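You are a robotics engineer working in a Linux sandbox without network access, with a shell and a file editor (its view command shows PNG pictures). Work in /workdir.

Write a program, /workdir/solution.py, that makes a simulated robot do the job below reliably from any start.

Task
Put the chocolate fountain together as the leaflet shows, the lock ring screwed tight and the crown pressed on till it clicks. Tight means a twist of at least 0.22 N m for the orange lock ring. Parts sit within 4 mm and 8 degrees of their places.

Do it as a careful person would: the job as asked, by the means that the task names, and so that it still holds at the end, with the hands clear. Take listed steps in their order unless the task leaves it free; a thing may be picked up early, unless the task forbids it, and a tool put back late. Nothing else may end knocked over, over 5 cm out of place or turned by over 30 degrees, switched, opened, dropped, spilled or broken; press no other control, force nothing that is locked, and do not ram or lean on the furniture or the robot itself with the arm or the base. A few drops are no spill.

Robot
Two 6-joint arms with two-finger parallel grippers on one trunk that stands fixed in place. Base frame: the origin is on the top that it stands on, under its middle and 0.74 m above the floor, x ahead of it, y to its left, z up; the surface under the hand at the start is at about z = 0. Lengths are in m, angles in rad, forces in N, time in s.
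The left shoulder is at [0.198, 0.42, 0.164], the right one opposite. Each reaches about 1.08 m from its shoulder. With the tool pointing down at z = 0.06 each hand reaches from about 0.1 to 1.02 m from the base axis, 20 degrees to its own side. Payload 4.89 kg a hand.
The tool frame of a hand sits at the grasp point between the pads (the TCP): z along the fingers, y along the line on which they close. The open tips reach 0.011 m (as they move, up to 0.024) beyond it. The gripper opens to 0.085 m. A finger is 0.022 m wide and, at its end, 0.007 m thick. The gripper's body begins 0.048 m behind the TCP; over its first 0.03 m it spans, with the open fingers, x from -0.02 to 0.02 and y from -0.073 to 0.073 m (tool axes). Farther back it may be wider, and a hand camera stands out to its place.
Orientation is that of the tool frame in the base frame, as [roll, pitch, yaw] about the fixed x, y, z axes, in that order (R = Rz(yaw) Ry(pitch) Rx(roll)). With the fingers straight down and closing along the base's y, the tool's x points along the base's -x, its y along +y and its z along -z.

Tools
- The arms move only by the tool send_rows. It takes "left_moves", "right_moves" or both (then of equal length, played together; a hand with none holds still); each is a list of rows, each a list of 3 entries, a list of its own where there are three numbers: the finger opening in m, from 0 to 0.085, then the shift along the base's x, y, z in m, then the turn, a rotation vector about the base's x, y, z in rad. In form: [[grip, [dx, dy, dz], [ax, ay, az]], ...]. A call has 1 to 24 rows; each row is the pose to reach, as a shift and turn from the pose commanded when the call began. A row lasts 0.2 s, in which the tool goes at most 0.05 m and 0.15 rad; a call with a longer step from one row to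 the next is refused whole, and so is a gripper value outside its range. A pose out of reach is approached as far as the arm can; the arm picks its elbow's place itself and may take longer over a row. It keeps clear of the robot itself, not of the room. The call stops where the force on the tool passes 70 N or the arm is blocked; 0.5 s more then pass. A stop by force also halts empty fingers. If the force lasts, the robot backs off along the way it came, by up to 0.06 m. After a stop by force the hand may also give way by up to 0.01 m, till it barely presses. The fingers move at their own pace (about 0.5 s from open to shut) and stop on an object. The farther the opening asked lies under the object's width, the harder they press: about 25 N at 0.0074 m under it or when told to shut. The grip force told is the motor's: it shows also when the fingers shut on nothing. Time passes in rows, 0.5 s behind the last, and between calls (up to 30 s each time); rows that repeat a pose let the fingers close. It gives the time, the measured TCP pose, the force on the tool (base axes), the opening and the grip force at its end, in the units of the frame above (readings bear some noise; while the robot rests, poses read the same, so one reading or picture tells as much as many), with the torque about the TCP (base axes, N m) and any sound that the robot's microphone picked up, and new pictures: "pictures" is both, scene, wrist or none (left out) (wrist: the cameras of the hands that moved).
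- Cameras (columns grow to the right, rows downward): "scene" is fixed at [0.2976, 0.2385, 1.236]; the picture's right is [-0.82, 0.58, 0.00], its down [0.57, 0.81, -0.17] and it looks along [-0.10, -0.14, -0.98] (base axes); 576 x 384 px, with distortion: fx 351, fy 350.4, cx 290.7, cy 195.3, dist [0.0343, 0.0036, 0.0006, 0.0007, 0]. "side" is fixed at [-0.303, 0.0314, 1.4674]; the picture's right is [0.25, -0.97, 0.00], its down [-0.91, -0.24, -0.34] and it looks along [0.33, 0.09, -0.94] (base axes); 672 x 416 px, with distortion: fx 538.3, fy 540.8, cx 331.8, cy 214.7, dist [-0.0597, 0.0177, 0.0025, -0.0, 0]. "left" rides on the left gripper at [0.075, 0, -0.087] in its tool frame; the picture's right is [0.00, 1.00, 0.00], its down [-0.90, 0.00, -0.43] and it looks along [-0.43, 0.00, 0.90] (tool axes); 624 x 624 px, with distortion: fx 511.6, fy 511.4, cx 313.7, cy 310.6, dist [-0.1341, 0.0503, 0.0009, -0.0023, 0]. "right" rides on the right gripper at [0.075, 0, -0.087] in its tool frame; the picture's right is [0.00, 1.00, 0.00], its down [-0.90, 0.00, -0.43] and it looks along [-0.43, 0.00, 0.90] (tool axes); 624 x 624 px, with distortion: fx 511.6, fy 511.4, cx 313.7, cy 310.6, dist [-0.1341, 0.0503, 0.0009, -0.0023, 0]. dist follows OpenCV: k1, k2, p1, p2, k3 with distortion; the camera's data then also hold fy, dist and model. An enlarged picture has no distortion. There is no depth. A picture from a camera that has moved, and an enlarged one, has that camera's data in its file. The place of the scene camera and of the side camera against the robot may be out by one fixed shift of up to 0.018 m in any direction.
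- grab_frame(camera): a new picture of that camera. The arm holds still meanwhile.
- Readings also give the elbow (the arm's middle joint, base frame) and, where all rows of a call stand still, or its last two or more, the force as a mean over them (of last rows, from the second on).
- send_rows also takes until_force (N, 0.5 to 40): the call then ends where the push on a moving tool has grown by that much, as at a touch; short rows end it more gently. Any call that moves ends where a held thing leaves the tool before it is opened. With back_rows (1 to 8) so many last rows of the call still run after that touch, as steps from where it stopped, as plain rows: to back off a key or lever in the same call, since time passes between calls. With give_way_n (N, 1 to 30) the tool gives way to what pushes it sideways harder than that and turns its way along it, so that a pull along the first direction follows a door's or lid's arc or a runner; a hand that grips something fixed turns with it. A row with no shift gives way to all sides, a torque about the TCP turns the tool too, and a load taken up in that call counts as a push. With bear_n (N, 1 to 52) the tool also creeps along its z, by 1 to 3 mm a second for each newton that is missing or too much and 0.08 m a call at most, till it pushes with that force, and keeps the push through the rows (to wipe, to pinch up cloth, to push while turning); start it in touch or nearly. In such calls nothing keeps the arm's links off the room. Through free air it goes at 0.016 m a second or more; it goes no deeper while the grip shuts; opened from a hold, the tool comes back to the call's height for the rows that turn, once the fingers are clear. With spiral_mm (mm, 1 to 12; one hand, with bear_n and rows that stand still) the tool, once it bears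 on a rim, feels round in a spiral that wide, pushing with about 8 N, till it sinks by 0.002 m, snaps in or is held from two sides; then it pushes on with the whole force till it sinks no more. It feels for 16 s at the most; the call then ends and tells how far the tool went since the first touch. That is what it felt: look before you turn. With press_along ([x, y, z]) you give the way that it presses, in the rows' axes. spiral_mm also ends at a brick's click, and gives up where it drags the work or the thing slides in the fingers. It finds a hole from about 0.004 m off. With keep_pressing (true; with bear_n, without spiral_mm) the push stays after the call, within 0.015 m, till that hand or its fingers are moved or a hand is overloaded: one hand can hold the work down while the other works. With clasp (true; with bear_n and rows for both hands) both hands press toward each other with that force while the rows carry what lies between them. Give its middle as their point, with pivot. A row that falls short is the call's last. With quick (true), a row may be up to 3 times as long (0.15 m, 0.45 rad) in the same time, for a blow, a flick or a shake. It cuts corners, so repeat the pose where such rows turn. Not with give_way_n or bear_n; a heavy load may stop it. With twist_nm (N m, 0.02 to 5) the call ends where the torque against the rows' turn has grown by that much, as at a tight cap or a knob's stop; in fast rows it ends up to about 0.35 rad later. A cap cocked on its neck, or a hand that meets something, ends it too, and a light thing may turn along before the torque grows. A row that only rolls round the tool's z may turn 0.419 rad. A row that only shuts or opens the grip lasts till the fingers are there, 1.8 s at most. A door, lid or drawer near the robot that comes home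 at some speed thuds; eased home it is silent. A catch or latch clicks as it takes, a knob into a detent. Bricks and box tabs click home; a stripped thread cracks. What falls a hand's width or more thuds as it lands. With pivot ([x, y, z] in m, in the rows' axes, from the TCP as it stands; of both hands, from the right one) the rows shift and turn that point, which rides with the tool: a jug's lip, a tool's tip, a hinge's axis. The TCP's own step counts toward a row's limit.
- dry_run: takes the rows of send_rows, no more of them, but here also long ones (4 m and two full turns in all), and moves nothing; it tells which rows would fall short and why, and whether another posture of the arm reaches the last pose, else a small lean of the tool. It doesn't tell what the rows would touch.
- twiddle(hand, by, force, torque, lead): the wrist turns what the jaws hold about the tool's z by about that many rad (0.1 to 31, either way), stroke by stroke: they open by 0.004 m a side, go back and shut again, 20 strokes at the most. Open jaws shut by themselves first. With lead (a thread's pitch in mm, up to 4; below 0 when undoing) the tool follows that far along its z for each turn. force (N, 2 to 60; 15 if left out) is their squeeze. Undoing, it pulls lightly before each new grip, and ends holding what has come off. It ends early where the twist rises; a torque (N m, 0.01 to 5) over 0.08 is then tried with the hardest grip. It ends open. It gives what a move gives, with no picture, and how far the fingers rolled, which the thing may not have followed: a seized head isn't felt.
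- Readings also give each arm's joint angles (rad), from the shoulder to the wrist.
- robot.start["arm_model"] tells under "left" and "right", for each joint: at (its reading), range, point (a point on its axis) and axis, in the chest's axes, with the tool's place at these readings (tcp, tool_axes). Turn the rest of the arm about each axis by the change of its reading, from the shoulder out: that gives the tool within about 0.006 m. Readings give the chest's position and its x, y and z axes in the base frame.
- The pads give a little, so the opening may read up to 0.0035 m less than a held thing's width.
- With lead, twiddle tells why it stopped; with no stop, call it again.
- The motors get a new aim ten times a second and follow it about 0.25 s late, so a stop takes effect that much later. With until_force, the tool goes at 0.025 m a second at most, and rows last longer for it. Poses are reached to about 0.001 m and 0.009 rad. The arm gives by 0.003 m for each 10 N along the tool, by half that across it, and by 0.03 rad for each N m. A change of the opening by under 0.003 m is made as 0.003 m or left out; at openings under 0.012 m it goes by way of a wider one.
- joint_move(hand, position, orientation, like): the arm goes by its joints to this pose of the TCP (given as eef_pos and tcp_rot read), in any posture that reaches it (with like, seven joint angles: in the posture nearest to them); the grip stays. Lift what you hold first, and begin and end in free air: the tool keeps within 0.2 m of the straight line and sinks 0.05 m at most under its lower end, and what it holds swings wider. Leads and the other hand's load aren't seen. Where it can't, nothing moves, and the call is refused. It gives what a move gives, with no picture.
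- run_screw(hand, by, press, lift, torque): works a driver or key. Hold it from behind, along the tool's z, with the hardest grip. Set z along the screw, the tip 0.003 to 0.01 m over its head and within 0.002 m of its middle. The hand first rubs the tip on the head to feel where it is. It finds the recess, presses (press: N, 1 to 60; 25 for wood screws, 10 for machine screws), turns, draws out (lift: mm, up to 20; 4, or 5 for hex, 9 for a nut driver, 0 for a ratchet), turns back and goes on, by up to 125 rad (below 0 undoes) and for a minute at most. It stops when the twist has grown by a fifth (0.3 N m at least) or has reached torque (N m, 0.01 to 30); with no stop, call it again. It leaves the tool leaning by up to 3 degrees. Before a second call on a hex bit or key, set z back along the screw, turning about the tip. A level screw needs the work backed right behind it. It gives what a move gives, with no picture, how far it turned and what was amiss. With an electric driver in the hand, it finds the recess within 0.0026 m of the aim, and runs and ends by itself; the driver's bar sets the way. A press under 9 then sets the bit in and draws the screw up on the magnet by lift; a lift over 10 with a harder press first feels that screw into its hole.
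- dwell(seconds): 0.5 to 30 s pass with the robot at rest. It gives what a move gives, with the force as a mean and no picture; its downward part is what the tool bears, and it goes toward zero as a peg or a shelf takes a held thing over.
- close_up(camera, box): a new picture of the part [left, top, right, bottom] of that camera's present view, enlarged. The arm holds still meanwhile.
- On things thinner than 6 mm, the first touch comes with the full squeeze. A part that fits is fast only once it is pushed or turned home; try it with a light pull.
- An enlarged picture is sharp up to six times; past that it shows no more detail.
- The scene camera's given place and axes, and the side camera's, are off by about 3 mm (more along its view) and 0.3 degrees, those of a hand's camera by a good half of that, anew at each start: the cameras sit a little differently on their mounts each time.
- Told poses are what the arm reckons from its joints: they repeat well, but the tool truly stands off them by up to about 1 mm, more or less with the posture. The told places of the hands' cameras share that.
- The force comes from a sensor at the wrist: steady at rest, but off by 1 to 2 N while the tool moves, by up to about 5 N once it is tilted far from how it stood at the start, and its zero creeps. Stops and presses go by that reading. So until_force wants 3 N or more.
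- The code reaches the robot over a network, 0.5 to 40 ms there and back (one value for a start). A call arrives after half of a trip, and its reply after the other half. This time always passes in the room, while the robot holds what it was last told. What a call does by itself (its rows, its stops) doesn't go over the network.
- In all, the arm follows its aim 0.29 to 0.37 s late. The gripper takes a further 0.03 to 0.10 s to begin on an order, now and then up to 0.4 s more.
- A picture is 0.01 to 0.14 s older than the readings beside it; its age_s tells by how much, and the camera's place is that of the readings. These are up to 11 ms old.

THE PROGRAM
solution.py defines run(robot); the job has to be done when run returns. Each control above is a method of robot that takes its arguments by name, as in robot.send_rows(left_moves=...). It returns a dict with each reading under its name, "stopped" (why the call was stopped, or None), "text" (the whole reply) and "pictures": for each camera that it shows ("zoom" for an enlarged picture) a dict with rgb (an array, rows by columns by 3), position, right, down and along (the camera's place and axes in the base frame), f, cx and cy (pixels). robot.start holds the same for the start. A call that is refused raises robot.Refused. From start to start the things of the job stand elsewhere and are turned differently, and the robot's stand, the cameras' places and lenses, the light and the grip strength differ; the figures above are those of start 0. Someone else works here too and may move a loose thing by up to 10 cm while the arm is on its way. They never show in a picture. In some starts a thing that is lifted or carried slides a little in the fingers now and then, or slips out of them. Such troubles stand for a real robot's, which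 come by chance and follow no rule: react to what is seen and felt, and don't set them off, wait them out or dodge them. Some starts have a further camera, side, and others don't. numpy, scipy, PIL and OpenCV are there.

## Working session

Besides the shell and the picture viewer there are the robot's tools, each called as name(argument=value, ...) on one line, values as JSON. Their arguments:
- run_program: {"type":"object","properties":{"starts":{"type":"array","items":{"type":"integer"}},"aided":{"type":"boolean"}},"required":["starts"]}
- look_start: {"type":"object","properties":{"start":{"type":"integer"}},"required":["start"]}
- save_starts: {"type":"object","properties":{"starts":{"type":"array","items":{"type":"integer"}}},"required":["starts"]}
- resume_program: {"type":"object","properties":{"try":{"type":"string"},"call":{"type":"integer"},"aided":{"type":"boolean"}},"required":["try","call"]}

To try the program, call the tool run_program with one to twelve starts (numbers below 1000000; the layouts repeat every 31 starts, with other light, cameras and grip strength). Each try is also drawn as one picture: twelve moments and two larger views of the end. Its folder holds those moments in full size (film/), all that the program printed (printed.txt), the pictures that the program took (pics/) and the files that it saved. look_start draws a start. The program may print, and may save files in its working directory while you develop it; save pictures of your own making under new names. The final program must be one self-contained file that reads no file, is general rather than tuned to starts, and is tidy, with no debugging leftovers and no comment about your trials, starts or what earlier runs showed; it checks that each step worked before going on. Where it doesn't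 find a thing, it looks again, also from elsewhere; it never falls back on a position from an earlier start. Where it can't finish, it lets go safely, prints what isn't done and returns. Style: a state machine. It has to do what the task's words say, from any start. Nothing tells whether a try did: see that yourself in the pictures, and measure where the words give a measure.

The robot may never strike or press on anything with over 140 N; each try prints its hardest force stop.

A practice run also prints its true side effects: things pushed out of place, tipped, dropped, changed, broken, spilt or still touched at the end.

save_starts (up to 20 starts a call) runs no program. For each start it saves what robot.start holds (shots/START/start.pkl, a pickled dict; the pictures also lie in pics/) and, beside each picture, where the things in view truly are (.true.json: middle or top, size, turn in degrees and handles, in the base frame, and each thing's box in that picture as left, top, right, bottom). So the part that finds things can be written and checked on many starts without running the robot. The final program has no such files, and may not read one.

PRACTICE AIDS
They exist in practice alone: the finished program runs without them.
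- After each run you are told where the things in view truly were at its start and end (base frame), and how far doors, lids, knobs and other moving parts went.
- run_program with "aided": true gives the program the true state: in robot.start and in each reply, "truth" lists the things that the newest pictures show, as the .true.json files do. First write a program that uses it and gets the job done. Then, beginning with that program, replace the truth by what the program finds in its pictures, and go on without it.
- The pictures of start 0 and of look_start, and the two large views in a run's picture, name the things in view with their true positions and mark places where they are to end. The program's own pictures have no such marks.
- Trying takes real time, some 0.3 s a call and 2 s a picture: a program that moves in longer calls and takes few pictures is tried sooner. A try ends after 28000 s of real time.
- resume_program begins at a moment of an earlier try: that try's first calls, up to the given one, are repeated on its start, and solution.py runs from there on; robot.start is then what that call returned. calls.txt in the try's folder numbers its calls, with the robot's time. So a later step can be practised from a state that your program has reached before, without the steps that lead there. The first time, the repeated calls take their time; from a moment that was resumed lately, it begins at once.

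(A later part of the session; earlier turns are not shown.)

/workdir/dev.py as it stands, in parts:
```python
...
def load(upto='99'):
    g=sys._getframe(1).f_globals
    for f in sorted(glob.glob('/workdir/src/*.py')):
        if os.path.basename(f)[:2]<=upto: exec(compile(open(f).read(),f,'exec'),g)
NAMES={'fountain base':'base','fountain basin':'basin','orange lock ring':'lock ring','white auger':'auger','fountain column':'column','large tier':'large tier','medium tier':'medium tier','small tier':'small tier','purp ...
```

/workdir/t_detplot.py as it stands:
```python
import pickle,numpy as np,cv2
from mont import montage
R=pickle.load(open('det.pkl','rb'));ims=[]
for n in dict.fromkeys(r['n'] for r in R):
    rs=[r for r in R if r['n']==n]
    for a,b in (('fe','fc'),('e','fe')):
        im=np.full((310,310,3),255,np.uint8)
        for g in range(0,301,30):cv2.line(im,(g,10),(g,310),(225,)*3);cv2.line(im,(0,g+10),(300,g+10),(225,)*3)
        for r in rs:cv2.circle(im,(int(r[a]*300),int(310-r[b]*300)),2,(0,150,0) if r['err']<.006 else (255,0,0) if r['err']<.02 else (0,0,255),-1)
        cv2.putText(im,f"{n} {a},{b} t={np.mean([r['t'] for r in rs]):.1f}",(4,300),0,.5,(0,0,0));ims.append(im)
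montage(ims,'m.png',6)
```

```bash
cd /workdir && cat src/20_robot_model.py src/30_room.py
```

```text
# ------------------------------------------------------------------------------------------ the robot's shape

SHOULDER_HEIGHT, UPPER_ARM, FOREARM, WRIST_SIDE, WRIST_LINK, HAND_LENGTH = 0.164, 0.425, 0.392, 0.134, 0.1, 0.2422
JOINT_MARGIN = 0.06
FULL_OPENING = 0.085
PAD_HALF_WIDTH = 0.011
PALM = 0.048
GAZE = 0.22                 # the middle of what the fingers leave free of a picture lies this far from the tool's z

# Capsules (start, end, radius) of the camera mast between the arms.
MAST = [((0.0, 0.0, 0.0), (0.0, 0.0, 0.04), 0.05), ((-0.13, 0.0, 0.08), (0.05, 0.0, 0.09), 0.035),
        ((0.0, 0.0, 0.09), (-0.22, 0.0, 1.0), 0.025)]


def fingertip(opening):
    """How far the fingertips reach beyond the TCP: the fingers swing on links 57 mm long."""
    return 0.011 + 0.94 * (np.sqrt(0.05715 ** 2 - (opening / 2 - 0.0049) ** 2) - 0.043)


def hand_spheres(opening):
    """Spheres (x, y, z, radius) that cover the hand, in the tool frame."""
    half, tip = opening / 2, fingertip(opening)
    spheres = [(0, 0, z, 0.04) for z in (-0.125, -0.16, -0.2)]
    spheres += [(0.081, 0, -0.098, 0.024), (0.05, 0, -0.112, 0.015), (-0.04, 0, -0.1, 0.026), (0, 0, -0.072, 0.024)]
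    for side in (-1, 1):
        spheres += [(0, side * 0.03, -0.072, 0.024), (0, side * 0.055, -0.068, 0.022),
                    (0, side * (half / 2 + 0.037), -0.046, 0.02), (0, side * (half + 0.02), tip - 0.046, 0.018),
                    (0, side * (half + 0.006), tip - 0.026, 0.012), (0, side * (half + 0.004), tip - 0.011, 0.011)]
    return np.array(spheres)


def finger_blocks(opening):
    """The corners of convex blocks that cover the fingers, in the tool frame."""
    half, tip = opening / 2, fingertip(opening)
    sections = [(0.012, [(half - 0.001, tip + 0.001), (half + 0.009, tip + 0.001), (half - 0.001, -0.06),
                         (half + 0.02, -0.06)]),
                (0.014, [(half + 0.004, tip - 0.012), (half + 0.016, tip - 0.012), (half + 0.02, tip - 0.04),
                         (half + 0.004, tip - 0.04)]),
                (0.02, [(half, tip - 0.04), (half + 0.028, tip - 0.036), (half / 2 + 0.058, -0.046), (0.075, -0.07),
                        (0.004, -0.06)])]
    return [np.array([(x, side * y, z) for y, z in section for x in (-depth, depth)])
            for depth, section in sections for side in (-1, 1)]


class Kinematics:
    """One six-joint arm in its working posture: elbow up, wrist outward. The two arms mirror each other."""

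    def __init__(self, model):
        self.foot = flat(model["point"][0])
        self.mirror = -np.sign(self.foot[1])
        self.limits = self.six(model["range"])

    @staticmethod
    def six(values):
        """The robot tells of seven joints, of which the third is fixed."""
        return np.delete(np.array(values, float), 2, axis=0)

    def _heading(self, q1):
        ahead = np.stack([np.cos(q1), self.mirror * np.sin(q1), 0 * q1], axis=-1)
        return ahead, self.mirror * np.cross(UP, ahead)

    def solve(self, places, axes):
        """Joint angles (n, 6) for tool poses; a row is NaN where its pose is out of reach."""
        tool_x, tool_z = axes[..., 0], axes[..., 2]
        wrist = places - HAND_LENGTH * tool_z - self.foot
        with np.errstate(invalid="ignore"):
            q1 = (np.arctan2(self.mirror * wrist[:, 1], wrist[:, 0])
                  - np.arcsin((WRIST_SIDE / length(wrist[:, :2]))))
            ahead, side = self._heading(q1)
            dip = np.arctan2(-dot(tool_z, ahead), -tool_z[..., 2])
            link = np.cos(dip)[:, None] * ahead - np.sin(dip)[:, None] * UP
            out = dot(wrist, ahead) - WRIST_LINK * np.cos(dip)
            high = wrist[:, 2] - SHOULDER_HEIGHT + WRIST_LINK * np.sin(dip)
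            q3 = np.arccos((out ** 2 + high ** 2 - UPPER_ARM ** 2 - FOREARM ** 2) / (2 * UPPER_ARM * FOREARM))
            q2 = np.arctan2(out, high) - np.arctan2(FOREARM * np.sin(q3), UPPER_ARM + FOREARM * np.cos(q3))
            q5 = np.arccos(dot(tool_z, side))
            q6 = np.arctan2(-self.mirror * dot(tool_x, np.cross(tool_z, link)), -dot(tool_x, link))
        q = np.stack([q1, q2, q3, q2 + q3 - dip, q5, q6], axis=1)
        usable = np.all((q > self.limits[:, 0] + JOINT_MARGIN) & (q < self.limits[:, 1] - JOINT_MARGIN), axis=1)
        usable &= (length(wrist[:, :2]) > WRIST_SIDE + 0.012) & (q3 > 0.25) & (np.abs(q5 - np.pi / 2) < 1.25)
        q[~usable] = np.nan
        return q

    def solve_poses(self, poses):
        return self.solve(np.array([pose.p for pose in poses]), np.array([pose.R for pose in poses]))

    def forward(self, q):
        """Tool places, tool axes and the links' capsules (starts, ends, radii) for joint angles (n, 6).

        The capsules are: foot, base, shoulder, upper arm, forearm, elbow and the two wrist links.
        """
        q1, q2, q3, q4, q5, q6 = (q[:, [i]] for i in range(6))
        ahead, side = self._heading(q1[:, 0])
        foot = self.foot + 0 * ahead
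        shoulder = foot + SHOULDER_HEIGHT * UP
        elbow = shoulder + UPPER_ARM * (np.sin(q2) * ahead + np.cos(q2) * UP)
        wrist = elbow + FOREARM * (np.sin(q2 + q3) * ahead + np.cos(q2 + q3) * UP)
        dip = q2 + q3 - q4
        link = np.cos(dip) * ahead - np.sin(dip) * UP
        tool_z = np.cos(q5) * side - np.sin(q5) * (np.sin(dip) * ahead + np.cos(dip) * UP)
        tool_x = -np.cos(q6) * link - self.mirror * np.sin(q6) * np.cross(tool_z, link)
        knee = wrist + WRIST_SIDE * side
        places = knee + WRIST_LINK * link + HAND_LENGTH * tool_z
        capsules = [(foot, foot + 0.02 * UP, 0.075), (foot + 0.06 * UP, foot + 0.184 * UP, 0.06),
                    (shoulder + 0.038 * side, shoulder + 0.158 * side, 0.06),
                    (shoulder + 0.138 * side, elbow + 0.138 * side, 0.05),
                    (elbow + 0.007 * side, wrist + 0.007 * side, 0.038),
                    (elbow + 0.02 * side, elbow + 0.155 * side, 0.06),
                    (wrist - 0.013 * side, wrist + 0.127 * side, 0.04),
                    (knee - 0.01 * link, knee + 0.11 * link, 0.04)]
        starts, ends, radii = zip(*capsules)
        axes = np.stack([tool_x, np.cross(tool_z, tool_x), tool_z], axis=2)
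        return places, axes, (np.stack(starts, axis=1), np.stack(ends, axis=1), np.array(radii))


def capsules_of(rows):
    """Capsules in the form that Kinematics.forward gives, from rows of (start, end, radius)."""
    starts, ends, radii = map(np.array, zip(*rows))
    return starts[None], ends[None], radii


def beads(capsules, which, count):
    """Spheres strung along some of the capsules: centres (n, spheres, 3) and radii."""
    starts, ends, radii = capsules
    share = np.linspace(0, 1, count)[None, None, :, None]
    centres = starts[:, which, None] * (1 - share) + ends[:, which, None] * share
    return centres.reshape(len(starts), -1, 3), np.repeat(radii[which], count)


def gaps_to_capsules(centres, radii, capsules, which=slice(None)):
    """The least gap (n,) between spheres and capsules."""
    starts, ends, thickness = capsules
    distance = segment_distance(centres, starts[:, which], ends[:, which])
    return (distance - radii[:, None] - thickness[which]).min(axis=(1, 2))


def screened(eye, points, centres, radii):
    """Does one of the spheres lie between the eye and each of the points?"""
    along = unit(points - eye) @ (centres - eye).T
    near = dot(centres - eye, centres - eye) - along ** 2 < radii ** 2
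    return np.any(near & (along > 0) & (along < length(points - eye)[:, None]), axis=1)


# --------------------------------------------------------------------------------------- the room and paths

LEAFLET_WIDTH, LEAFLET_DEPTH, LEAFLET_HEIGHT = 0.42, 0.193, 0.265
CLUTTER_HEIGHT = 0.1


@dataclass
class Room:
    """What an arm has to keep clear of, apart from itself."""
    capsules: tuple             # the mast and the other arm
    posts: np.ndarray           # upright cylinders on the table: x, y, radius, height
    leaflet: Pose               # the middle of its lower edge, x pointing away from the robot; or None
    bounds: np.ndarray          # the least and the greatest x and y

    def gaps(self, centres, radii):
        """The least gap (n,) between spheres and the things on the table or the walls."""
        gap = np.minimum(centres[..., :2] - self.bounds[0], self.bounds[1] - centres[..., :2]).min(axis=-1)
        if len(self.posts):
            beside = length(centres[..., None, :2] - self.posts[:, :2]) - self.posts[:, 2]
            above = centres[..., None, 2] - self.posts[:, 3]
            outside = np.hypot(np.maximum(beside, 0), np.maximum(above, 0))
            gap = np.minimum(gap, (outside + np.minimum(np.maximum(beside, above), 0)).min(axis=-1))
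        if self.leaflet is not None:
            x, y, z = np.moveaxis(self.leaflet.inward(centres), -1, 0)
            face = (z * LEAFLET_DEPTH - x * LEAFLET_HEIGHT) / np.hypot(LEAFLET_DEPTH, LEAFLET_HEIGHT)
            sides = [face, -x, x - LEAFLET_DEPTH, z - LEAFLET_HEIGHT, np.abs(y) - LEAFLET_WIDTH / 2 - 0.01]
            gap = np.minimum(gap, np.max(sides, axis=0))
        return (gap - radii).min(axis=1)


class Planner:
    """Tells how much room one arm has in given postures, and finds paths between them."""

    def __init__(self, kinematics, room, opening, load=None):
        self.kinematics, self.room = kinematics, room
        self.hand = hand_spheres(opening)
        self.load = np.zeros((0, 4)) if load is None else load

    def clearance(self, q):
        """The room to spare (n,) beyond the needed margins; below zero, a posture is not allowed."""
        spare = np.full(len(q), -1.0)
        valid = np.flatnonzero(~np.isnan(q[:, 0]))
        for first in range(0, len(valid), 400):
            rows = valid[first:first + 400]
            spare[rows] = self._clearance(q[rows])
        return spare

    def _clearance(self, q):
        places, axes, own = self.kinematics.forward(q)
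        hand, load = ((places[:, None] + np.einsum("nij,kj->nki", axes, spheres[:, :3]), spheres[:, 3])
                      for spheres in (self.hand, self.load))
        wrist = beads(own, [6, 7], 5)
        links = beads(own, [2, 3, 4, 5], 7)
        gaps = [gaps_to_capsules(*hand, own, slice(0, 5)) - 0.026,
                gaps_to_capsules(*wrist, own, slice(0, 4)) - 0.045,
                (hand[0][..., 2] - hand[1])[:, hand[1] > 0.015].min(axis=1) - 0.008]
        for spheres, to_robot, to_things in ((hand, 0.035, 0.008), (wrist, 0.045, 0.02), (links, 0.045, 0.015)):
            gaps += [gaps_to_capsules(*spheres, self.room.capsules) - to_robot, self.room.gaps(*spheres) - to_things]
        if len(self.load):
            gaps += [gaps_to_capsules(*load, own, slice(0, 5)) - 0.008,
                     gaps_to_capsules(*load, self.room.capsules) - 0.008, self.room.gaps(*load) - 0.004]
        return np.min(gaps, axis=0)

    def clearance_of(self, poses):
        return self.clearance(self.kinematics.solve_poses(poses))

    def _upright_leg(self, q, height):
        """The postures on the way straight up from q to a height."""
        places, axes, _ = self.kinematics.forward(q[None])
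        rise = height - places[0, 2]
        if rise < 0.005:
            return q[None]
        steps = np.linspace(0, rise, int(rise / 0.012) + 2)[1:, None]
        return np.vstack([q, self.kinematics.solve(places + steps * UP, np.repeat(axes, len(steps), axis=0))])

    @staticmethod
    def _swing(a, b):
        weight = np.array([1.0, 1.0, 1.0, 0.6, 0.6, 0.3])
        return np.linspace(a, b, int(np.max(np.abs(b - a) * weight) / 0.025) + 2)

    def _lowest(self, q):
        places, axes, _ = self.kinematics.forward(q)
        spheres = np.vstack([self.hand, self.load])
        return (places[:, None, 2] + axes[:, 2] @ spheres[:, :3].T - spheres[:, 3]).min(axis=1)

    def route(self, start, goal):
        """Postures (n, 6) that lead up from start, across and down to goal; or None."""
        ends = np.array([start, goal])
        near_ends = np.minimum(self.clearance(ends) - 0.003, 0.0)
        top = self.kinematics.forward(ends)[0][:, 2].max()
        legs = []
        for height in [top] + [h for h in (0.16, 0.22, 0.28, 0.34, 0.4, 0.46, 0.52) if h > top + 0.02]:
            up, down = self._upright_leg(start, height), self._upright_leg(goal, height)
            if self.clearance(up).min() >= near_ends[0] and self.clearance(down).min() >= near_ends[1]:
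                legs.append((up, down))
        legs.append((start[None], goal[None]))
        for wanted in (0.02, 0.0):
            for up, down in legs:
                across = self._swing(up[-1], down[-1])
                if self._passable(across, wanted):
                    return np.vstack([up, across, down[::-1]])
        for via in self._detours(start, goal):
            for up, down in legs[::-2]:
                first, second = self._swing(up[-1], via), self._swing(via, down[-1])
                if self._passable(first, 0.0) and self._passable(second, 0.0):
                    return np.vstack([up, first, second, down[::-1]])
        return None

    def _passable(self, q, wanted):
        """Is there the wanted room all along? Close to its ends a swing may be as tight and low as they are."""
        places = self.kinematics.forward(q)[0]
        gone = np.stack([length(places - places[end]) + 0.1 * np.abs(q - q[end]).max(axis=1) for end in (0, -1)])
        lowest = self._lowest(q)
        if np.any(lowest < np.minimum(CLUTTER_HEIGHT + 0.015, (lowest[[0, -1], None] - 0.03 + 0.5 * gone).min(axis=0))):
            return False
        spare = self.clearance(q)
        return np.all(spare >= np.minimum(wanted, (spare[[0, -1], None] - 0.004 + 0.1 * gone).min(axis=0)))

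    def _detours(self, start, goal):
        """Free postures to pass through, those that lengthen the way least first."""
        spread = np.array([0.7, 0.4, 0.4, 0.5, 0.4, 0.8])
        q = (start + goal) / 2 + spread * np.random.default_rng(0).normal(size=(500, 6))
        q = self.kinematics.solve(*self.kinematics.forward(q)[:2])
        q = q[self.clearance(q) > 0.02]
        return q[np.argsort(length(q - start) + length(q - goal))][:40]
```

```bash
cd /workdir && cat src/40_arm.py src/50_table.py dev_views.py dev_log.py dev.py dev_flag.py
```

```text
# ------------------------------------------------------------------------------------------------------ an arm

class Setback(Exception):
    """A step did not go as meant."""


@dataclass
class Hold:
    """A part between the fingers, with its pose in the tool frame."""
    part: Part
    pose: Pose

    def spheres(self):
        """Spheres (x, y, z, radius) that cover the part, in the tool frame."""
        solid = self.part.solid
        if solid.height > 2 * solid.radius:
            radius = solid.radius
            centres = np.linspace(radius, solid.height - radius, 9)[:, None] * UP
        else:
            radius = solid.height / 2
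            centres = (solid.radius - 0.7 * radius) * circle(16) + radius * UP
        return np.column_stack([self.pose.outward(centres), np.full(len(centres), radius)])


def camera_of(picture):
    axes = np.stack([picture["right"], picture["down"], picture["along"]], axis=1)
    return Pose(np.array(picture["position"], float), Rotation.from_matrix(axes).as_matrix())


class Arm:
    """One arm with its fingers and its camera."""

    ROW_SHIFT, ROW_TURN, ROWS = 0.043, 0.125, 24
    COARSE = 4                  # masks are worked out for every so many pixels

    def __init__(self, robot, name):
        self.robot, self.name = robot, name
        self.reply = robot.start
        self.kinematics = Kinematics(robot.start["arm_model"][name])
        self.grip = FULL_OPENING
        self.hold = None
        picture = robot.start["pictures"][name]
        self.lens = Lens(picture)
        self.mount = self.pose.relate(camera_of(picture))
        self.calibrated = False
        rows, columns = np.mgrid[tuple(slice(self.COARSE / 2 - 0.5, size, self.COARSE) for size in self.lens.shape)]
        self.rays = self.lens.rays(np.column_stack([columns.ravel(), rows.ravel()])).reshape(*rows.shape, 3)

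    def read(self, what):
        return np.array(self.reply[f"{self.name}_{what}"], float)

    @property
    def pose(self):
        return Pose(self.read("eef_pos"), Rotation.from_euler("xyz", self.read("tcp_rot")).as_matrix())

    @property
    def joints(self):
        return Kinematics.six(self.read("joint angles"))

    @property
    def opening(self):
        return float(np.clip(self.read("grip_width"), 0, FULL_OPENING))

    @property
    def held_pose(self):
        return self.pose.carry(self.hold.pose)

    def send(self, rows, **options):
        """Send rows of (shift, turn). Tells why the call was stopped, if it was."""
        moves = [[self.grip, np.round(shift, 5).tolist(), np.round(spin, 5).tolist()] for shift, spin in rows]
        self.reply = self.robot.send_rows(**{f"{self.name}_moves": moves}, **options)
        return self.reply["stopped"]

    def stand(self, rows, **options):
        return self.send([(np.zeros(3), np.zeros(3))] * rows, **options)

        self.grip = float(np.clip(opening, 0, FULL_OPENING))
        self.stand(2)

    def follow(self, poses, pace=1.0, **options):
        """Go through the poses in turn, starting and ending gently. Tells why it was stopped, if it was."""
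        poses = [self.pose] + poses
        places = np.array([pose.p for pose in poses])
        axes = Rotation.from_matrix([pose.R for pose in poses])
        legs = np.maximum(length(np.diff(places, axis=0)) / self.ROW_SHIFT,
                          (axes[1:] * axes[:-1].inv()).magnitude() / self.ROW_TURN)
        gone = np.r_[0, np.cumsum(legs / pace + 1e-6)]
        ends = np.linspace(0, gone[-1], int(gone[-1] / (self.ROWS - 4)) + 2)
        for begin, end in zip(ends, ends[1:]):
            count = int(end - begin) + (3 if end - begin > 0.5 else 1)
            speeds = np.minimum(np.minimum(np.arange(1, count + 1), np.arange(count, 0, -1)), 2)
            marks = np.minimum(begin + (end - begin) * np.cumsum(speeds) / speeds.sum(), end)
            start = self.pose
            shifts = np.column_stack([np.interp(marks, gone, places[:, i]) for i in range(3)]) - start.p
            spins = (Slerp(gone, axes)(marks) * Rotation.from_matrix(start.R).inv()).as_rotvec()
            stopped = self.send(zip(shifts, spins), **options)
            if stopped:
                return stopped
            if length(self.pose.p - start.p - shifts[-1]) > 0.008 or length(
                    rotvec_of(turn(spins[-1]) @ start.R @ self.pose.R.T)) > 0.05:
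                raise Setback(f"the {self.name} arm fell short of its aim")
        return None

    def move(self, poses, pace=1.0):
        """Follow poses through free air."""
        stopped = self.follow(poses, pace)
        if stopped:
            raise Setback(f"the {self.name} arm was stopped: {stopped}")

    def unshaded(self):
        """The mask of those pixels that neither the fingers nor what they hold can hide."""
        shade = np.zeros(self.lens.shape, np.uint8)
        for corners in finger_blocks(self.opening):
            pixels = self.lens.project(self.mount.inward(corners))
            cv2.fillConvexPoly(shade, cv2.convexHull(np.round(pixels).astype(np.int32)), 1)
        shade[[0, -1]] = shade[:, [0, -1]] = 1
        return cv2.dilate(shade, np.ones((7, 7))) == 0

    def enlarged(self, coarse_mask):
        """A mask over the camera's rays as one over its pixels, with a margin."""
        mask = cv2.dilate(coarse_mask.reshape(self.rays.shape[:2]).astype(np.uint8), np.ones((3, 3)))
        return cv2.resize(mask, self.lens.shape[::-1], interpolation=cv2.INTER_NEAREST) > 0

    def past_load(self):
        """The mask of those pixels that look past, or through the bore of, the part in the hand."""
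        if self.hold is None:
            return np.ones(self.lens.shape, bool)
        camera = self.hold.pose.relate(self.mount)
        far = camera.outward(0.4 * self.rays.reshape(-1, 3))
        pieces = [self.hold.part.solid.blocks(camera.p, piece) for piece in np.array_split(far, 12)]
        return ~self.enlarged(np.concatenate(pieces))

    def gazing(self, point, distance, yaw, slant):
        """The tool pose from which the camera looks at a point, slanting forward from the vertical."""
        axes = tool_axes(yaw, slant - GAZE)
        return Pose(point - distance * tool_axes(yaw, slant)[:, 2] - axes @ self.mount.p, axes)


# ------------------------------------------------------------------------------------- what is on the table

SIGHT = 0.76                # up to this distance a hand's camera tells the parts apart


class TableMap:
    """Which cells of the table top the cameras have seen, which from near enough, and which of them were bare."""

    CELL = 0.01

    def __init__(self):
        x, y = np.meshgrid(np.arange(-0.15, 1.0, self.CELL), np.arange(-1.0, 1.1, self.CELL), indexing="ij")
        self.points = np.stack([x, y, 0 * x], axis=-1)
        self.seen = np.zeros(x.shape, bool)
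        self.searched = np.zeros(x.shape, bool)
        self.bare = np.zeros(x.shape, bool)

    def note(self, view):
        pixels = view.project(self.points)
        self.seen |= pick(view.clear, pixels)
        self.bare |= pick(view.clear & view.colours["table"], pixels)
        well_inside = cv2.erode(view.clear.astype(np.uint8), np.ones((31, 31))) > 0
        self.searched |= pick(well_inside, pixels) & (length(self.points - view.camera.p) < SIGHT)

    def at(self, layer, points):
        return pick(layer.T, (points[..., :2] - self.points[0, 0, :2]) / self.CELL)

    def solid_patches(self):
        """The middles of the patches of bare table that are too big to be specks."""
        return self.points[cv2.erode(self.bare.astype(np.uint8), np.ones((5, 5))) > 0]

    def find_leaflet(self):
        """The pose of the leaflet's lower edge: a long, straight border with bare table before and beside it."""
        along = np.linspace(-0.48, 0.48, 15) * LEAFLET_WIDTH
        covered = [(x, y, 0) for x in (0.012, 0.05, 0.12) for y in along]
        free = [(x, y, 0) for x in (-0.012, -0.03) for y in along]
        free += [(x, side * (LEAFLET_WIDTH / 2 + 0.02), 0) for x in np.linspace(-0.01, 0.04, 8) for side in (-1, 1)]
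        taken = self.seen & ~self.bare
        places = self.points[taken & (self.points[..., 0] > 0.3) & (np.abs(self.points[..., 1]) < 0.6)]
        best, leaflet = 0.55, None
        for yaw in np.radians(np.arange(-36, 37, 3)) if len(places) else ():
            axes = turn(yaw * UP)
            merit = (self.at(taken, places[:, None] + covered @ axes.T).mean(axis=1)
                     * self.at(self.bare, places[:, None] + free @ axes.T).mean(axis=1))
            if merit.max() > best:
                best, leaflet = merit.max(), Pose(places[merit.argmax()], axes)
        return leaflet


class Workplace:
    """Both arms and what is known of the things round them."""

    def __init__(self, robot):
        self.robot = robot
        self.arms = [Arm(robot, "left"), Arm(robot, "right")]
        self.table = TableMap()
        self.leaflet = None
        self.places = {}            # the poses of the loose parts and of the base
        self.fitted = [BASE]
        reached = np.vstack([self.spheres_of(arm, arm.joints)[0] for arm in self.arms])[:, :2]
        self.bounds = np.array([[-1.0, reached[:, 1].min() - 0.12], reached.max(axis=0) + 0.06])
        self.bounds = np.array([np.minimum(self.bounds[0], [-1.0, -0.72]), np.maximum(self.bounds[1], [0.72, 0.65])])

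    def other(self, arm):
        return self.arms[1 - self.arms.index(arm)]

    @staticmethod
    def spheres_of(arm, joints):
        """Centres and radii of spheres that cover an arm's links and its hand."""
        places, axes, capsules = arm.kinematics.forward(joints[None])
        centres, radii = beads(capsules, list(range(8)), 7)
        hand = hand_spheres(arm.opening)
        return np.vstack([centres[0], places + hand[:, :3] @ axes[0].T]), np.r_[radii, hand[:, 3]]

    def screens(self, arm, joints):
        """Spheres that can block the view of an arm in this posture: its links, the other arm and the mast."""
        mast = beads(capsules_of(MAST), [0, 1, 2], 24)
        own = beads(arm.kinematics.forward(joints[None])[2], list(range(5)), 9)
        centres, radii = self.spheres_of(self.other(arm), self.other(arm).joints)
        return np.vstack([mast[0][0], own[0][0], centres]), np.r_[mast[1], own[1], radii]

    def posts(self, without=()):
        """Upright cylinders (x, y, radius, height) that cover the fountain and the loose parts."""
        posts = []
        for part, pose in self.places.items():
            if part is BASE and BASE not in without:
                for fitted in self.fitted:
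                    corners = fitted.solid.corners
                    for radius, height in corners[[np.argmax(corners @ [1, 0.2]), np.argmax(corners @ [0.01, 1])]]:
                        posts.append((*pose.p[:2], radius, fitted.seat + height))
            elif part not in without:
                for share in np.linspace(0, 1, 1 if pose.lean < 0.3 else 6):
                    spot = pose.outward(share * part.solid.height * UP)
                    top = pose.p[2] + part.solid.height if pose.lean < 0.3 else 2 * part.solid.radius
                    posts.append((*spot[:2], part.solid.radius, top))
        return np.array(posts)

    def planner(self, arm, without=(), hold=None, opening=None, other_joints=None):
        """A planner for the arm as it is, or with another load or opening, or with the other arm elsewhere."""
        other = self.other(arm)
        places, axes, links = other.kinematics.forward((other.joints if other_joints is None else other_joints)[None])
        hand = hand_spheres(other.opening)
        if other.hold is not None:
            hand = np.vstack([hand, other.hold.spheres()])
        balls = (places + hand[:, :3] @ axes[0].T)[None]
        pieces = zip(capsules_of(MAST), links, (balls, balls, hand[:, 3]))
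        capsules = tuple(np.concatenate(piece, axis=-1 if piece[0].ndim == 1 else 1) for piece in pieces)
        hold = hold or arm.hold
        return Planner(arm.kinematics, Room(capsules, self.posts(without), self.leaflet, self.bounds),
                       arm.opening if opening is None else opening, hold and hold.spheres())

    def travel(self, arm, goals, pace=1.0):
        """Take the arm to the first of the goals that there is a way to, and tell which that is."""
        planner = self.planner(arm)
        for goal, joints in zip(goals, arm.kinematics.solve_poses(goals)):
            route = None if np.isnan(joints[0]) else planner.route(arm.joints, joints)
            if route is not None:
                places, axes, _ = arm.kinematics.forward(route)
                arm.move([Pose(*pose) for pose in zip(places[1:-1], axes[1:-1])] + [goal], pace)
                return goal
        raise Setback(f"the {arm.name} arm finds no way")

    def parking_places(self, arm):
        """Poses that keep the arm high and out of the way, those that turn it farthest outward first."""
        headings = -np.radians([50, 35, 20, 5, -10])
        joints = np.array([[heading, -0.15, 1.55, 1.4, np.pi / 2, 0.0] for heading in headings])
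        places, axes, _ = arm.kinematics.forward(joints)
        fits = self.planner(arm).clearance(joints) > 0.005
        return [Pose(*pose) for pose in zip(places[fits], axes[fits])]

    def park(self, arm):
        places = self.parking_places(arm)
        if places and length(arm.pose.p - places[0].p) > 0.02:
            self.travel(arm, places)

    def look(self, arm):
        """A new view from the arm's camera. The part in its hand counts as hiding what is behind it."""
        arm.stand(1, pictures="wrist")
        camera = arm.pose.carry(arm.mount)
        robot_parts = screened(camera.p, camera.outward(arm.rays.reshape(-1, 3)), *self.screens(arm, arm.joints))
        clear = arm.unshaded() & arm.past_load() & ~arm.enlarged(robot_parts)
        view = View(arm.lens, camera, arm.reply["pictures"][arm.name]["rgb"], clear)
        self.table.note(view)
        return view

    def visible_shares(self, arm, poses, points, weights, margin=1):
        """Which share of the weighted points the camera would see from each tool pose; 0 if it can't go there."""
        joints = arm.kinematics.solve_poses(poses)
        clear = cv2.erode((arm.unshaded() & arm.past_load()).astype(np.uint8), np.ones((margin, margin))) > 0
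        shares = np.zeros(len(poses))
        for i in np.flatnonzero(self.planner(arm).clearance(joints) > 0.005):
            camera = poses[i].carry(arm.mount)
            shown = np.flatnonzero(pick(clear, arm.lens.project(camera.inward(points))) & (length(points - camera.p) < SIGHT))
            shares[i] = weights[shown][~screened(camera.p, points[shown], *self.screens(arm, joints[i]))].sum()
        return shares / weights.sum()

    def overlook(self, wanted):
        """Take a view from high up that shows as much as can be of the wanted cells of the table."""
        points, weights = (layer[::3, ::3][wanted[::3, ::3] > 0] for layer in (self.table.points, wanted))
        offers = []
        for arm in self.arms:
            poses = [arm.gazing(np.array([x, y, 0.0]), 0.56, yaw, slant)
                     for x in (0.1, 0.25, 0.4, 0.55) for y in np.arange(-0.5, 0.7, 0.165)
                     for yaw in np.arange(8) * np.pi / 4 for slant in (0.0, 0.35)]
            ways = np.abs(arm.kinematics.solve_poses(poses) - arm.joints).max(axis=1)
            merits = self.visible_shares(arm, poses, points, weights, 33) / (1 + 0.08 * np.nan_to_num(ways))
            best = [i for i in np.argsort(-merits)[:8] if merits[i] > 0]
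            if best:
                offers.append((merits[best[0]], arm, [poses[i] for i in best]))
        if not offers:
            return None
        _, arm, poses = max(offers, key=lambda offer: offer[0])
        self.travel(arm, poses)
        return self.look(arm)

    def update_bounds(self):
        """Walls may stand right behind the table's edges; to the right there is some more room."""
        patches = self.table.solid_patches()[:, :2]
        if len(patches):
            self.bounds[0, 1] = min(self.bounds[0, 1], patches[:, 1].min() - 0.15)
            self.bounds[1] = np.maximum(self.bounds[1], patches.max(axis=0) + 0.03)


NAMES={'fountain base':'base','fountain basin':'basin','orange lock ring':'lock ring','white auger':'auger','fountain column':'column','large tier':'large tier','medium tier':'medium tier','small tier':'small tier','purple crown':'crown'}
def run0(robot):
    import pickle, time
    w = Workplace(robot)
    for arm in w.arms + w.arms[:1]:
        try:
            w.park(arm)
        except Setback as e:
            print('park', e)
    x, y, _ = np.moveaxis(w.table.points, -1, 0)
    region = 1.0 * ((x > 0) & (x < 0.62) & (y > -0.55) & (y < 0.72)) + 0.15 * ((x > -0.05) & (x < 0.8) & (y > -0.65) & (y < 0.95))
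    out = []
    T = {t['name']: t for t in robot.start['truth']}
    def keep(arm, view, tag):
        T.update({t['name']: t for t in arm.reply['truth']})
        out.append(dict(tag=tag, arm=arm.name, reply=arm.reply, clear=np.packbits(view.clear), camera=(view.camera.p, view.camera.R), other=w.other(arm).joints))
    for k in range(6):
        view = w.overlook(region * ~w.table.searched)
        w.update_bounds()
        keep(min(w.arms, key=lambda a: length(a.pose.p - view.camera.p)), view, 'survey')
    w.leaflet = w.table.find_leaflet()
    P = {p.name: p for p in LEAFLET_ORDER}
    if CLOSE:
      for n, t in T.items():
        if n in NAMES: w.places[P[NAMES[n]]] = Pose(np.array([*t['centre'][:2], t['foot_top_z'][0]]))
      for arm in w.arms:
        w.park(w.other(arm))
        for part, pose in w.places.items():
            if part is not BASE and (pose.p[1] > 0.0) != (arm.name == 'left'): continue
            specs = [(0.24, 0, .3), (0.24, 1.57, .3), (0.24, 3.1, .3), (0.24, -1.57, .3), (0.36, -.7, .1), (0.19, .5, .7), (0.19, -2.2, .7)] if part is BASE else [(0.2, 0, .15), (0.18, 0, .65), (0.17, 1.5, .95)]
            for d, yaw, slant in specs:
                top = pose.p + part.solid.height * UP * (0.8 if part.solid.height > 0.1 else 1)
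                poses = [arm.gazing(top, d, yaw + dy, slant) for dy in (0, .4, -.4, .8, -.8, 1.4, -1.4, 2, -2, 3)]
                sh = w.visible_shares(arm, poses, top + 0.03 * circle(8), np.ones(8))
                try: w.travel(arm, [p for p, s in zip(poses, sh) if s > 0.9] or poses[:1])
                except Setback as e:
                    print(part.name, d, yaw, slant, e); continue
                keep(arm, w.look(arm), part.name)
    pickle.dump((out, T), open('survey.pkl', 'wb'))


class Logged:
    """dev: logs every call"""
    def __init__(s, robot):
        s._r = robot; s.start = robot.start; s.Refused = robot.Refused; s._f = open('log.txt', 'w'); s.n = 0; s.last = robot.start
    def __getattr__(s, name):
        f = getattr(s._r, name)
        def call(**kw):
            o = f(**kw); s.n += 1
            h = kw.get('hand') or ('left' if 'left_moves' in kw else 'right')
            rows = kw.get(h + '_moves')
            odd = {k: v for k, v in o.items() if k not in ('text', 'pictures', 'truth', 'time', 'stopped') and not k.startswith(('left_', 'right_', 'chest', 'stopped')) and 'joints allow' not in k}
            opts = {k: v for k, v in kw.items() if not k.endswith('_moves')}
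            line = f"{s.n} t={o.get('time')} {name} {h[0]} {len(rows) if rows else ''} {rows[-1] if rows else ''} {opts or ''}"
            if h + '_eef_pos' in o:
                s.last = o
                line += f" -> {o[h+'_eef_pos']} {o[h+'_tcp_rot']} F{o[h+'_ft_force']} M{o[h+'_moment']} w{o[h+'_grip_width']} g{o[h+'_grip_force']}"
            print(line, str(o.get('stopped') or '')[:90], odd or '', file=s._f, flush=True)
            if any('reach' in k or 'short' in k for k in odd): print('   !!', s.n, odd, o.get(h + '_joint angles'))
            return o
        return call


def run(robot):
    run0(Logged(robot))
"""dev helpers: load the sources"""
import glob,pickle,sys,time,os
def load(upto='99'):
    g=sys._getframe(1).f_globals
    for f in sorted(glob.glob('/workdir/src/*.py')):
        if os.path.basename(f)[:2]<=upto: exec(compile(open(f).read(),f,'exec'),g)
NAMES={'fountain base':'base','fountain basin':'basin','orange lock ring':'lock ring','white auger':'auger','fountain column':'column','large tier':'large tier','medium tier':'medium tier','small tier':'small tier','purple crown':'crown'}
CLOSE=False
```

```bash
cd /workdir && cat t_det.py fake.py t_fake.py && python3 -c "
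import pickle,numpy as np
A=pickle.load(open('allT.pkl','rb'))
print(type(A))
k=list(A)[0]; print(k, A[k])
"; ls runs data
```

```text
from dev import *;load('50')
from multiprocessing import Pool
cv2.setNumThreads(1)
P={p.name:p for p in LEAFLET_ORDER}
def mkview(o):
    pic=o['reply']['pictures'][o['arm']]
    return View(Lens(pic),Pose(*o['camera']),pic['rgb'],np.unpackbits(o['clear']).reshape(624,624)>0)
def one(f):
    out,T=pickle.load(open(f,'rb'));TT={NAMES[k]:v for k,v in T.items() if k in NAMES};tm=TableMap();R=[]
    for k,o in enumerate(out):
        v=mkview(o);tm.note(v);cells=tm.points[(length(tm.points-v.camera.p)<SIGHT)&(tm.points[...,0]>-.03)&(tm.points[...,0]<.66)&(abs(tm.points[...,1]-.05)<.7)]
        for n,p in P.items():
            t0=time.time();c=np.array(TT[n]['centre']);ms=v.scan(p,Pose(np.array([0,0,.006*(n=='auger')])),cells)[:4]
            for m in ms:
                f_=v.fit(p.solid,p.colour,m.pose,np.diag([3,3,2])*MM)
                R.append(dict(f=f,k=k,n=n,err=length(f_.pose.p[:2]-c[:2]),e=m.edges,c=m.colour,fe=f_.edges,fc=f_.colour,p=f_.pose.p,d=f_.doubt,t=time.time()-t0))
    L=tm.find_leaflet();l=T['leaflet'];print(f,'leaflet',L and (L.outward([.0965,0,0])[:2]-l['centre'][:2]).round(3),L and round(np.degrees(np.arctan2(L.R[1,0],L.R[0,0]))-l['yaw']-90),flush=True)
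    return R
if __name__=='__main__':
    t0=time.time();R=sum(Pool(2).map(one,sorted(glob.glob('data/survey_*.pkl'))),[]);pickle.dump(R,open('det.pkl','wb'));print(time.time()-t0)
    os.system('python3 t_detplot.py')
"""kinematics-only stand-in for the robot (dev): moves exactly, checks the row limits"""
import numpy as np,pickle,copy
from scipy.spatial.transform import Rotation as Rot
class Fake:
    class Refused(Exception): pass
    def __init__(s,start,Kin):
        s.start=pickle.load(open(f'/workdir/shots/{start}/start.pkl','rb'));s.r=dict(s.start);s.t=0;s.calls=0
        s.K={h:Kin(s.start['arm_model'][h]) for h in('left','right')}
    def send_rows(s,left_moves=None,right_moves=None,**kw):
        h='left' if left_moves else 'right';rows=left_moves or right_moves;assert 1<=len(rows)<=24
        d=np.array([[0,0,0]]+[r[1] for r in rows]);w=Rot.from_rotvec([[0,0,0]]+[r[2] for r in rows])
        assert np.linalg.norm(np.diff(d,axis=0),axis=1).max()<=.05 and (w[1:]*w[:-1].inv()).magnitude().max()<=.15,(np.linalg.norm(np.diff(d,axis=0),axis=1).max(),(w[1:]*w[:-1].inv()).magnitude().max())
        r=s.r=dict(s.r);p=np.array(r[h+'_eef_pos'])+d;R=w*Rot.from_euler('xyz',r[h+'_tcp_rot'])
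        q=s.K[h].solve(p,R.as_matrix())
        if np.isnan(q[1:]).any(): print('   FAKE: NaN rows',np.isnan(q[:,0]).astype(int))
        r[h+'_eef_pos']=p[-1].tolist();r[h+'_tcp_rot']=R[-1].as_euler('xyz').tolist();r[h+'_joint angles']=np.insert(q[-1],2,0).tolist()
        r[h+'_grip_width']=rows[-1][0];r['stopped']=None;s.t+=.2*len(rows)+.5;r['time']=s.t;s.calls+=1
        if kw.get('pictures'): r=s.grab_frame(h)
        return r
    def grab_frame(s,camera):
        r=dict(s.r);pic=dict(s.start['pictures'][camera]);pic['rgb']=np.full((624,624,3),(70,110,95),np.uint8);r['pictures']={camera:pic};return r
import sys,time,solution as S,fake
for s in sys.argv[1:]:
    print('start',s);f=fake.Fake(int(s),S.Kinematics);S.run(f)
<class 'dict'>
0 {'fountain base': {'name': 'fountain base', 'centre': [0.235, 0.164, 0.046], 'size': [0.15, 0.15, 0.092], 'yaw': -180.0, 'tilt': 0, 'foot_top_z': [0.0, 0.092]}, 'fountain basin': {'name': 'fountain basin', 'centre': [0.268, 0.378, 0.016], 'size': [0.17, 0.17, 0.031], 'yaw': 175.0, 'tilt': 0, 'foot_top_z': [0.0, 0.031]}, 'white auger': {'name': 'white auger', 'centre': [0.413, 0.008, 0.082], 'size': [0.016, 0.016, 0.151], 'yaw': -92.0, 'tilt': 0, 'foot_top_z': [0.006, 0.157]}, 'fountain column': {'name': 'fountain column', 'centre': [0.028, -0.128, 0.071], 'size': [0.042, 0.042, 0.142], 'yaw': -30.0, 'tilt': 0, 'foot_top_z': [0.0, 0.142]}, 'large tier': {'name': 'large tier', 'centre': [0.229, -0.026, 0.018], 'size': [0.132, 0.132, 0.036], 'yaw': -128.0, 'tilt': 0, 'foot_top_z': [0.0, 0.036]}, 'medium tier': {'name': 'medium tier', 'centre': [0.409, -0.196, 0.017], 'size': [0.106, 0.106, 0.033], 'yaw': 70.0, 'tilt': 0, 'foot_top_z': [0.0, 0.033]}, 'small tier': {'name': 'small tier', 'centre': [0.137, -0.248, 0.015], 'size': [0.082, 0.082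, 0.03], 'yaw': 88.0, 'tilt': 0, 'foot_top_z': [0.0, 0.03]}, 'orange lock ring': {'name': 'orange lock ring', 'centre': [0.087, 0.572, 0.007], 'size': [0.054, 0.054, 0.014], 'yaw': 134.0, 'tilt': 0, 'foot_top_z': [0.0, 0.014], 'box': [-6, -7, 54, 77]}, 'purple crown': {'name': 'purple crown', 'centre': [0.339, 0.544, 0.012], 'size': [0.042, 0.042, 0.024], 'yaw': -138.0, 'tilt': 0, 'foot_top_z': [0.0, 0.024], 'box': [11, 341, 67, 394]}, 'leaflet': {'name': 'leaflet', 'centre': [0.636, 0.15, 0.133], 'size': [0.42, 0.193, 0.265], 'yaw': -86.0, 'tilt': 0, 'foot_top_z': [0.0, 0.265]}, 'drying block': {'name': 'drying block', 'centre': [0.415, 0.044, 0.015], 'size': [0.13, 0.06, 0.03], 'yaw': -92.0, 'tilt': 0, 'foot_top_z': [0.0, 0.03]}}
data:
close1.pkl
survey_62.pkl
survey_65.pkl
survey_66.pkl
survey_72.pkl
survey_74.pkl
survey_79.pkl
survey_80.pkl
survey_83.pkl
survey_86.pkl
survey_88.pkl
survey_89.pkl
survey_91.pkl

runs:
003_start0
004_start9
005_start9
006_start15
007_start15
008_start15
009_start15
010_start9
013_start0
014_start0
015_start1
015_start7
016_start62
016_start65
016_start66
016_start72
016_start74
016_start79
016_start80
016_start83
016_start86
016_start88
016_start89
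016_start91
```

View /workdir/start0/pics/000_scene.png

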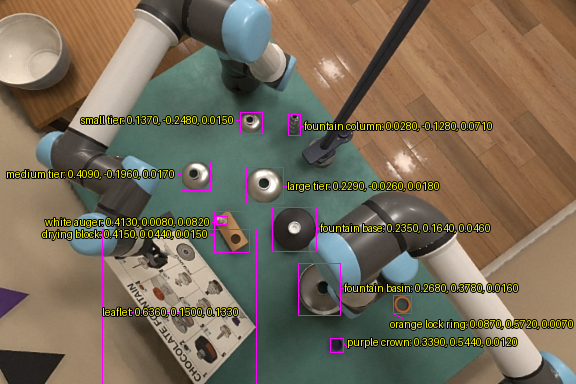

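```bash
cd /workdir && python3 -c "
import pickle,numpy as np
from dev import NAMES
A=pickle.load(open('allT.pkl','rb'))
print('   ',' '.join(f'{v[:9]:>10}' for v in NAMES.values()),'block leaflet')
for k in sorted(A):
    T=A[k]
    f=lambda n:('%4d,%4d'%tuple(np.round(np.array(T[n]['centre'][:2])*1000))+('*' if T[n]['tilt'] or (T[n]['foot_top_z'][0]>0)!=(n=='white auger' ) else ' ')) if n in T else '         -'
    print('%3d'%k,' '.join(f(n) for n in list(NAMES)+['drying block','leaflet']), [n for n in T if n not in NAMES and n not in('drying block','leaflet')])
"; python3 - <<'E'
import pickle,glob
for f in sorted(glob.glob('/workdir/data/survey_*.pkl'))[:12]:
    out,T=pickle.load(open(f,'rb'))
    print(f[-6:-4],int(f[-6:-4])%31,{k:(v['centre'],v['size'],v['yaw']) for k,v in T.items() if 'fountain' not in k and 'tier' not in k and k not in('leaflet','drying block','white auger','orange lock ring','purple crown')})
E
```

```text
          base      basin  lock ring      auger     column  large tie  medium ti  small tie      crown block leaflet
  0  235, 164   268, 378    87, 572   413,   8    28,-128   229, -26   409,-196   137,-248   339, 544   415,  44   636, 150  []
  1  238,  95   344, 343   198, 550   479, -62   259,-238   213,-122   365,-346    62,-275    78, 235   476, -26   643, 143  ['milk pan']
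  2  283,  55    53, 217   327, 351   388,-153   399, 235   233,-141   458,-318   253,-344   389, 549   393,-118   588, 140  ['milk pan']
  3  314, -42   111, 209   415, 243   439,-349   110,-187   303,-285   409,-497   224,-477   465, -69   443,-314   665, -21  ['milk pan']
  4  284,  50   288, 270    74, 200   414,-244   463,-337   273,-225   362,-460    60,-205   489, 231   410,-209   587, -66  ['milk pan']
  5  203,  -4   125, 221   446, 278   448,-246   435,  -5   280,-188   410,-369   228,-404   438,  74   453,-210   638, -86  ['milk pan']
  6  355, 194   355, 503   129, 248   465, -87   490,-196   252, -13   368,-231   126,-228   491, 339   475, -52   657,  29  ['milk pan']
  7  282, -31   233, 219   243, 428   446,-267   416,  68   228,-209   383,-429   188,-358   433, 349   446,-231   616,   8  ['milk pan']
  8  407, 215   369, 450   179, 486   404, -26   501, -88   281, -38   382,-301   116, -58   234, 216   409,  10   666, 233  ['milk pan']
  9  326, 129   266, 401   516, 447   472,-126   483, 281   331, -75   430,-283   151,-191   498,  81   483, -92   676, 239  ['milk pan']
 10  234, 230   403, 582   231, 608   413, -29   307, 387   282,  20   411,-186   220,-211   426, 266   427,   4   629, 126  ['milk pan']
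 11  351, -13   341, 212     6, 283   375,-249   502,-241   162,-179   433,-414   236,-352   121, 159   383,-214   614,  95  ['milk pan']
 12  301,  43   414, 374   202, 504   526,-106   420, 209   312,-179   514,-304   265,-327   230, 327   512, -73   681,  94  ['milk pan']
 13  300, 128   264, 531   122, 259   540,  23   279, 306   229,-103   494,-271   144,-264   474, 203   519,  52   698,  25  ['milk pan']
 14  435, 201   197, 206   317, 432   456,-132   178,  65   295, -21   403,-270   158,-210   442, 398   468, -98   679,  30  ['milk pan']
 15  258,  40   422, 388   414, 104   500,-186   405, -22   328,-185   339,-382   113,-173   408, 199   500,-150   691, -64  ['milk pan']
 16  438,  66   162, 116   291, 273   458,-203   234, -91   196,-255   229,-501   599,-359   389, 256   464,-168   691, -47  ['milk pan']
 17  378, 142   294, 385           -  442, -90   514,-251   301, -72   385,-278   164,-127   357, 548   436, -55   660, 183  ['milk pan']
 18  332,  53   478, 297   155,  89   483,-272   543,-385*  327,-142   503,-473   118,-236   148, 263   476,-236   671,-137  ['milk pan']
 19  448,  26   389, 244   240,  45   405,-193   162,  35   258,-129   404,-356   117,-259   145, 294   410,-158   670, -69  ['milk pan']
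 20  298,  54   276, 299   382, 502   491, -76   427,-191   276,-148   399,-348   197,-291   519, 205   487, -40   671, -78  ['milk pan']
 21  452, 116   230, 246   369, 482   458,-139   471, -72*  265,   9   366,-300   215,-220   498, 261   465,-104   709, 127  ['milk pan']
 22  281, 100   365, 293   441, 477   439, -85   434, 166   202,-100   436,-243   220,-253   140, 208   444, -49   673, 243  ['milk pan']
 23  285, 125   265, 342   150, 550   432, -71   532,  65   268, -49   459,-206   255,-254   462, 237   428, -35   672, 126  ['milk pan']
 24  343,  22   376, 241   318, 406   502,-208   468,  70   339,-160   334,-374    47,-253   245, 405   492,-174   652, -28  ['milk pan']
 25  310, 128   288, 344   133, 231   507, -35   474,-114   234,-104   372,-325   105,-256   514, 442   490,  -3   708,  58  ['milk pan']
 26  232, 149   313, 461   110, 294   351, -87   391, 257   173, -24   389,-234   219,-228   481,  19   353, -51   652, 153  ['milk pan']
 27  260, 131   226, 336   130, 537   472,  -9   361, 324   260, -81   367,-255   125,-245   421, 486   469,  27   629,   8  ['milk pan']
 28  372, 188   247, 511   202, 246   431,-108   525,  -5   246, -25   445,-244   224,-183   515, 299   429, -72   691, 211  ['milk pan']
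 29   74, 172   330, 457   149, 511   410,-114   344,  62   176, -54   362,-259   185,-296   453, 250   401, -79   647, 204  ['milk pan']
 30  343, 207   306, 449   460, 691   450, -41   512, 232   246,  33   472,-199   288,-173   491, 400   465,  -8   678, 247  ['milk pan']
62 0 {}
65 3 {'milk pan': ([0.68, -0.61, 0.049], [0.288, 0.145, 0.098], -90.0)}
66 4 {'milk pan': ([0.63, -0.56, 0.049], [0.288, 0.145, 0.098], -90.0)}
72 10 {'milk pan': ([0.68, -0.31, 0.049], [0.288, 0.145, 0.098], -90.0)}
74 12 {'milk pan': ([0.68, -0.51, 0.049], [0.288, 0.145, 0.098], -90.0)}
79 17 {'milk pan': ([0.68, -0.41, 0.049], [0.288, 0.145, 0.098], -90.0)}
80 18 {'milk pan': ([0.68, -0.61, 0.049], [0.288, 0.145, 0.098], -90.0)}
83 21 {'milk pan': ([0.68, -0.41, 0.049], [0.288, 0.145, 0.098], -90.0)}
86 24 {'milk pan': ([0.68, -0.51, 0.049], [0.288, 0.145, 0.098], -90.0)}
88 26 {'milk pan': ([0.63, -0.36, 0.049], [0.288, 0.145, 0.098], -90.0)}
89 27 {}
91 29 {'milk pan': ([0.63, -0.41, 0.049], [0.288, 0.145, 0.098], -90.0)}
```

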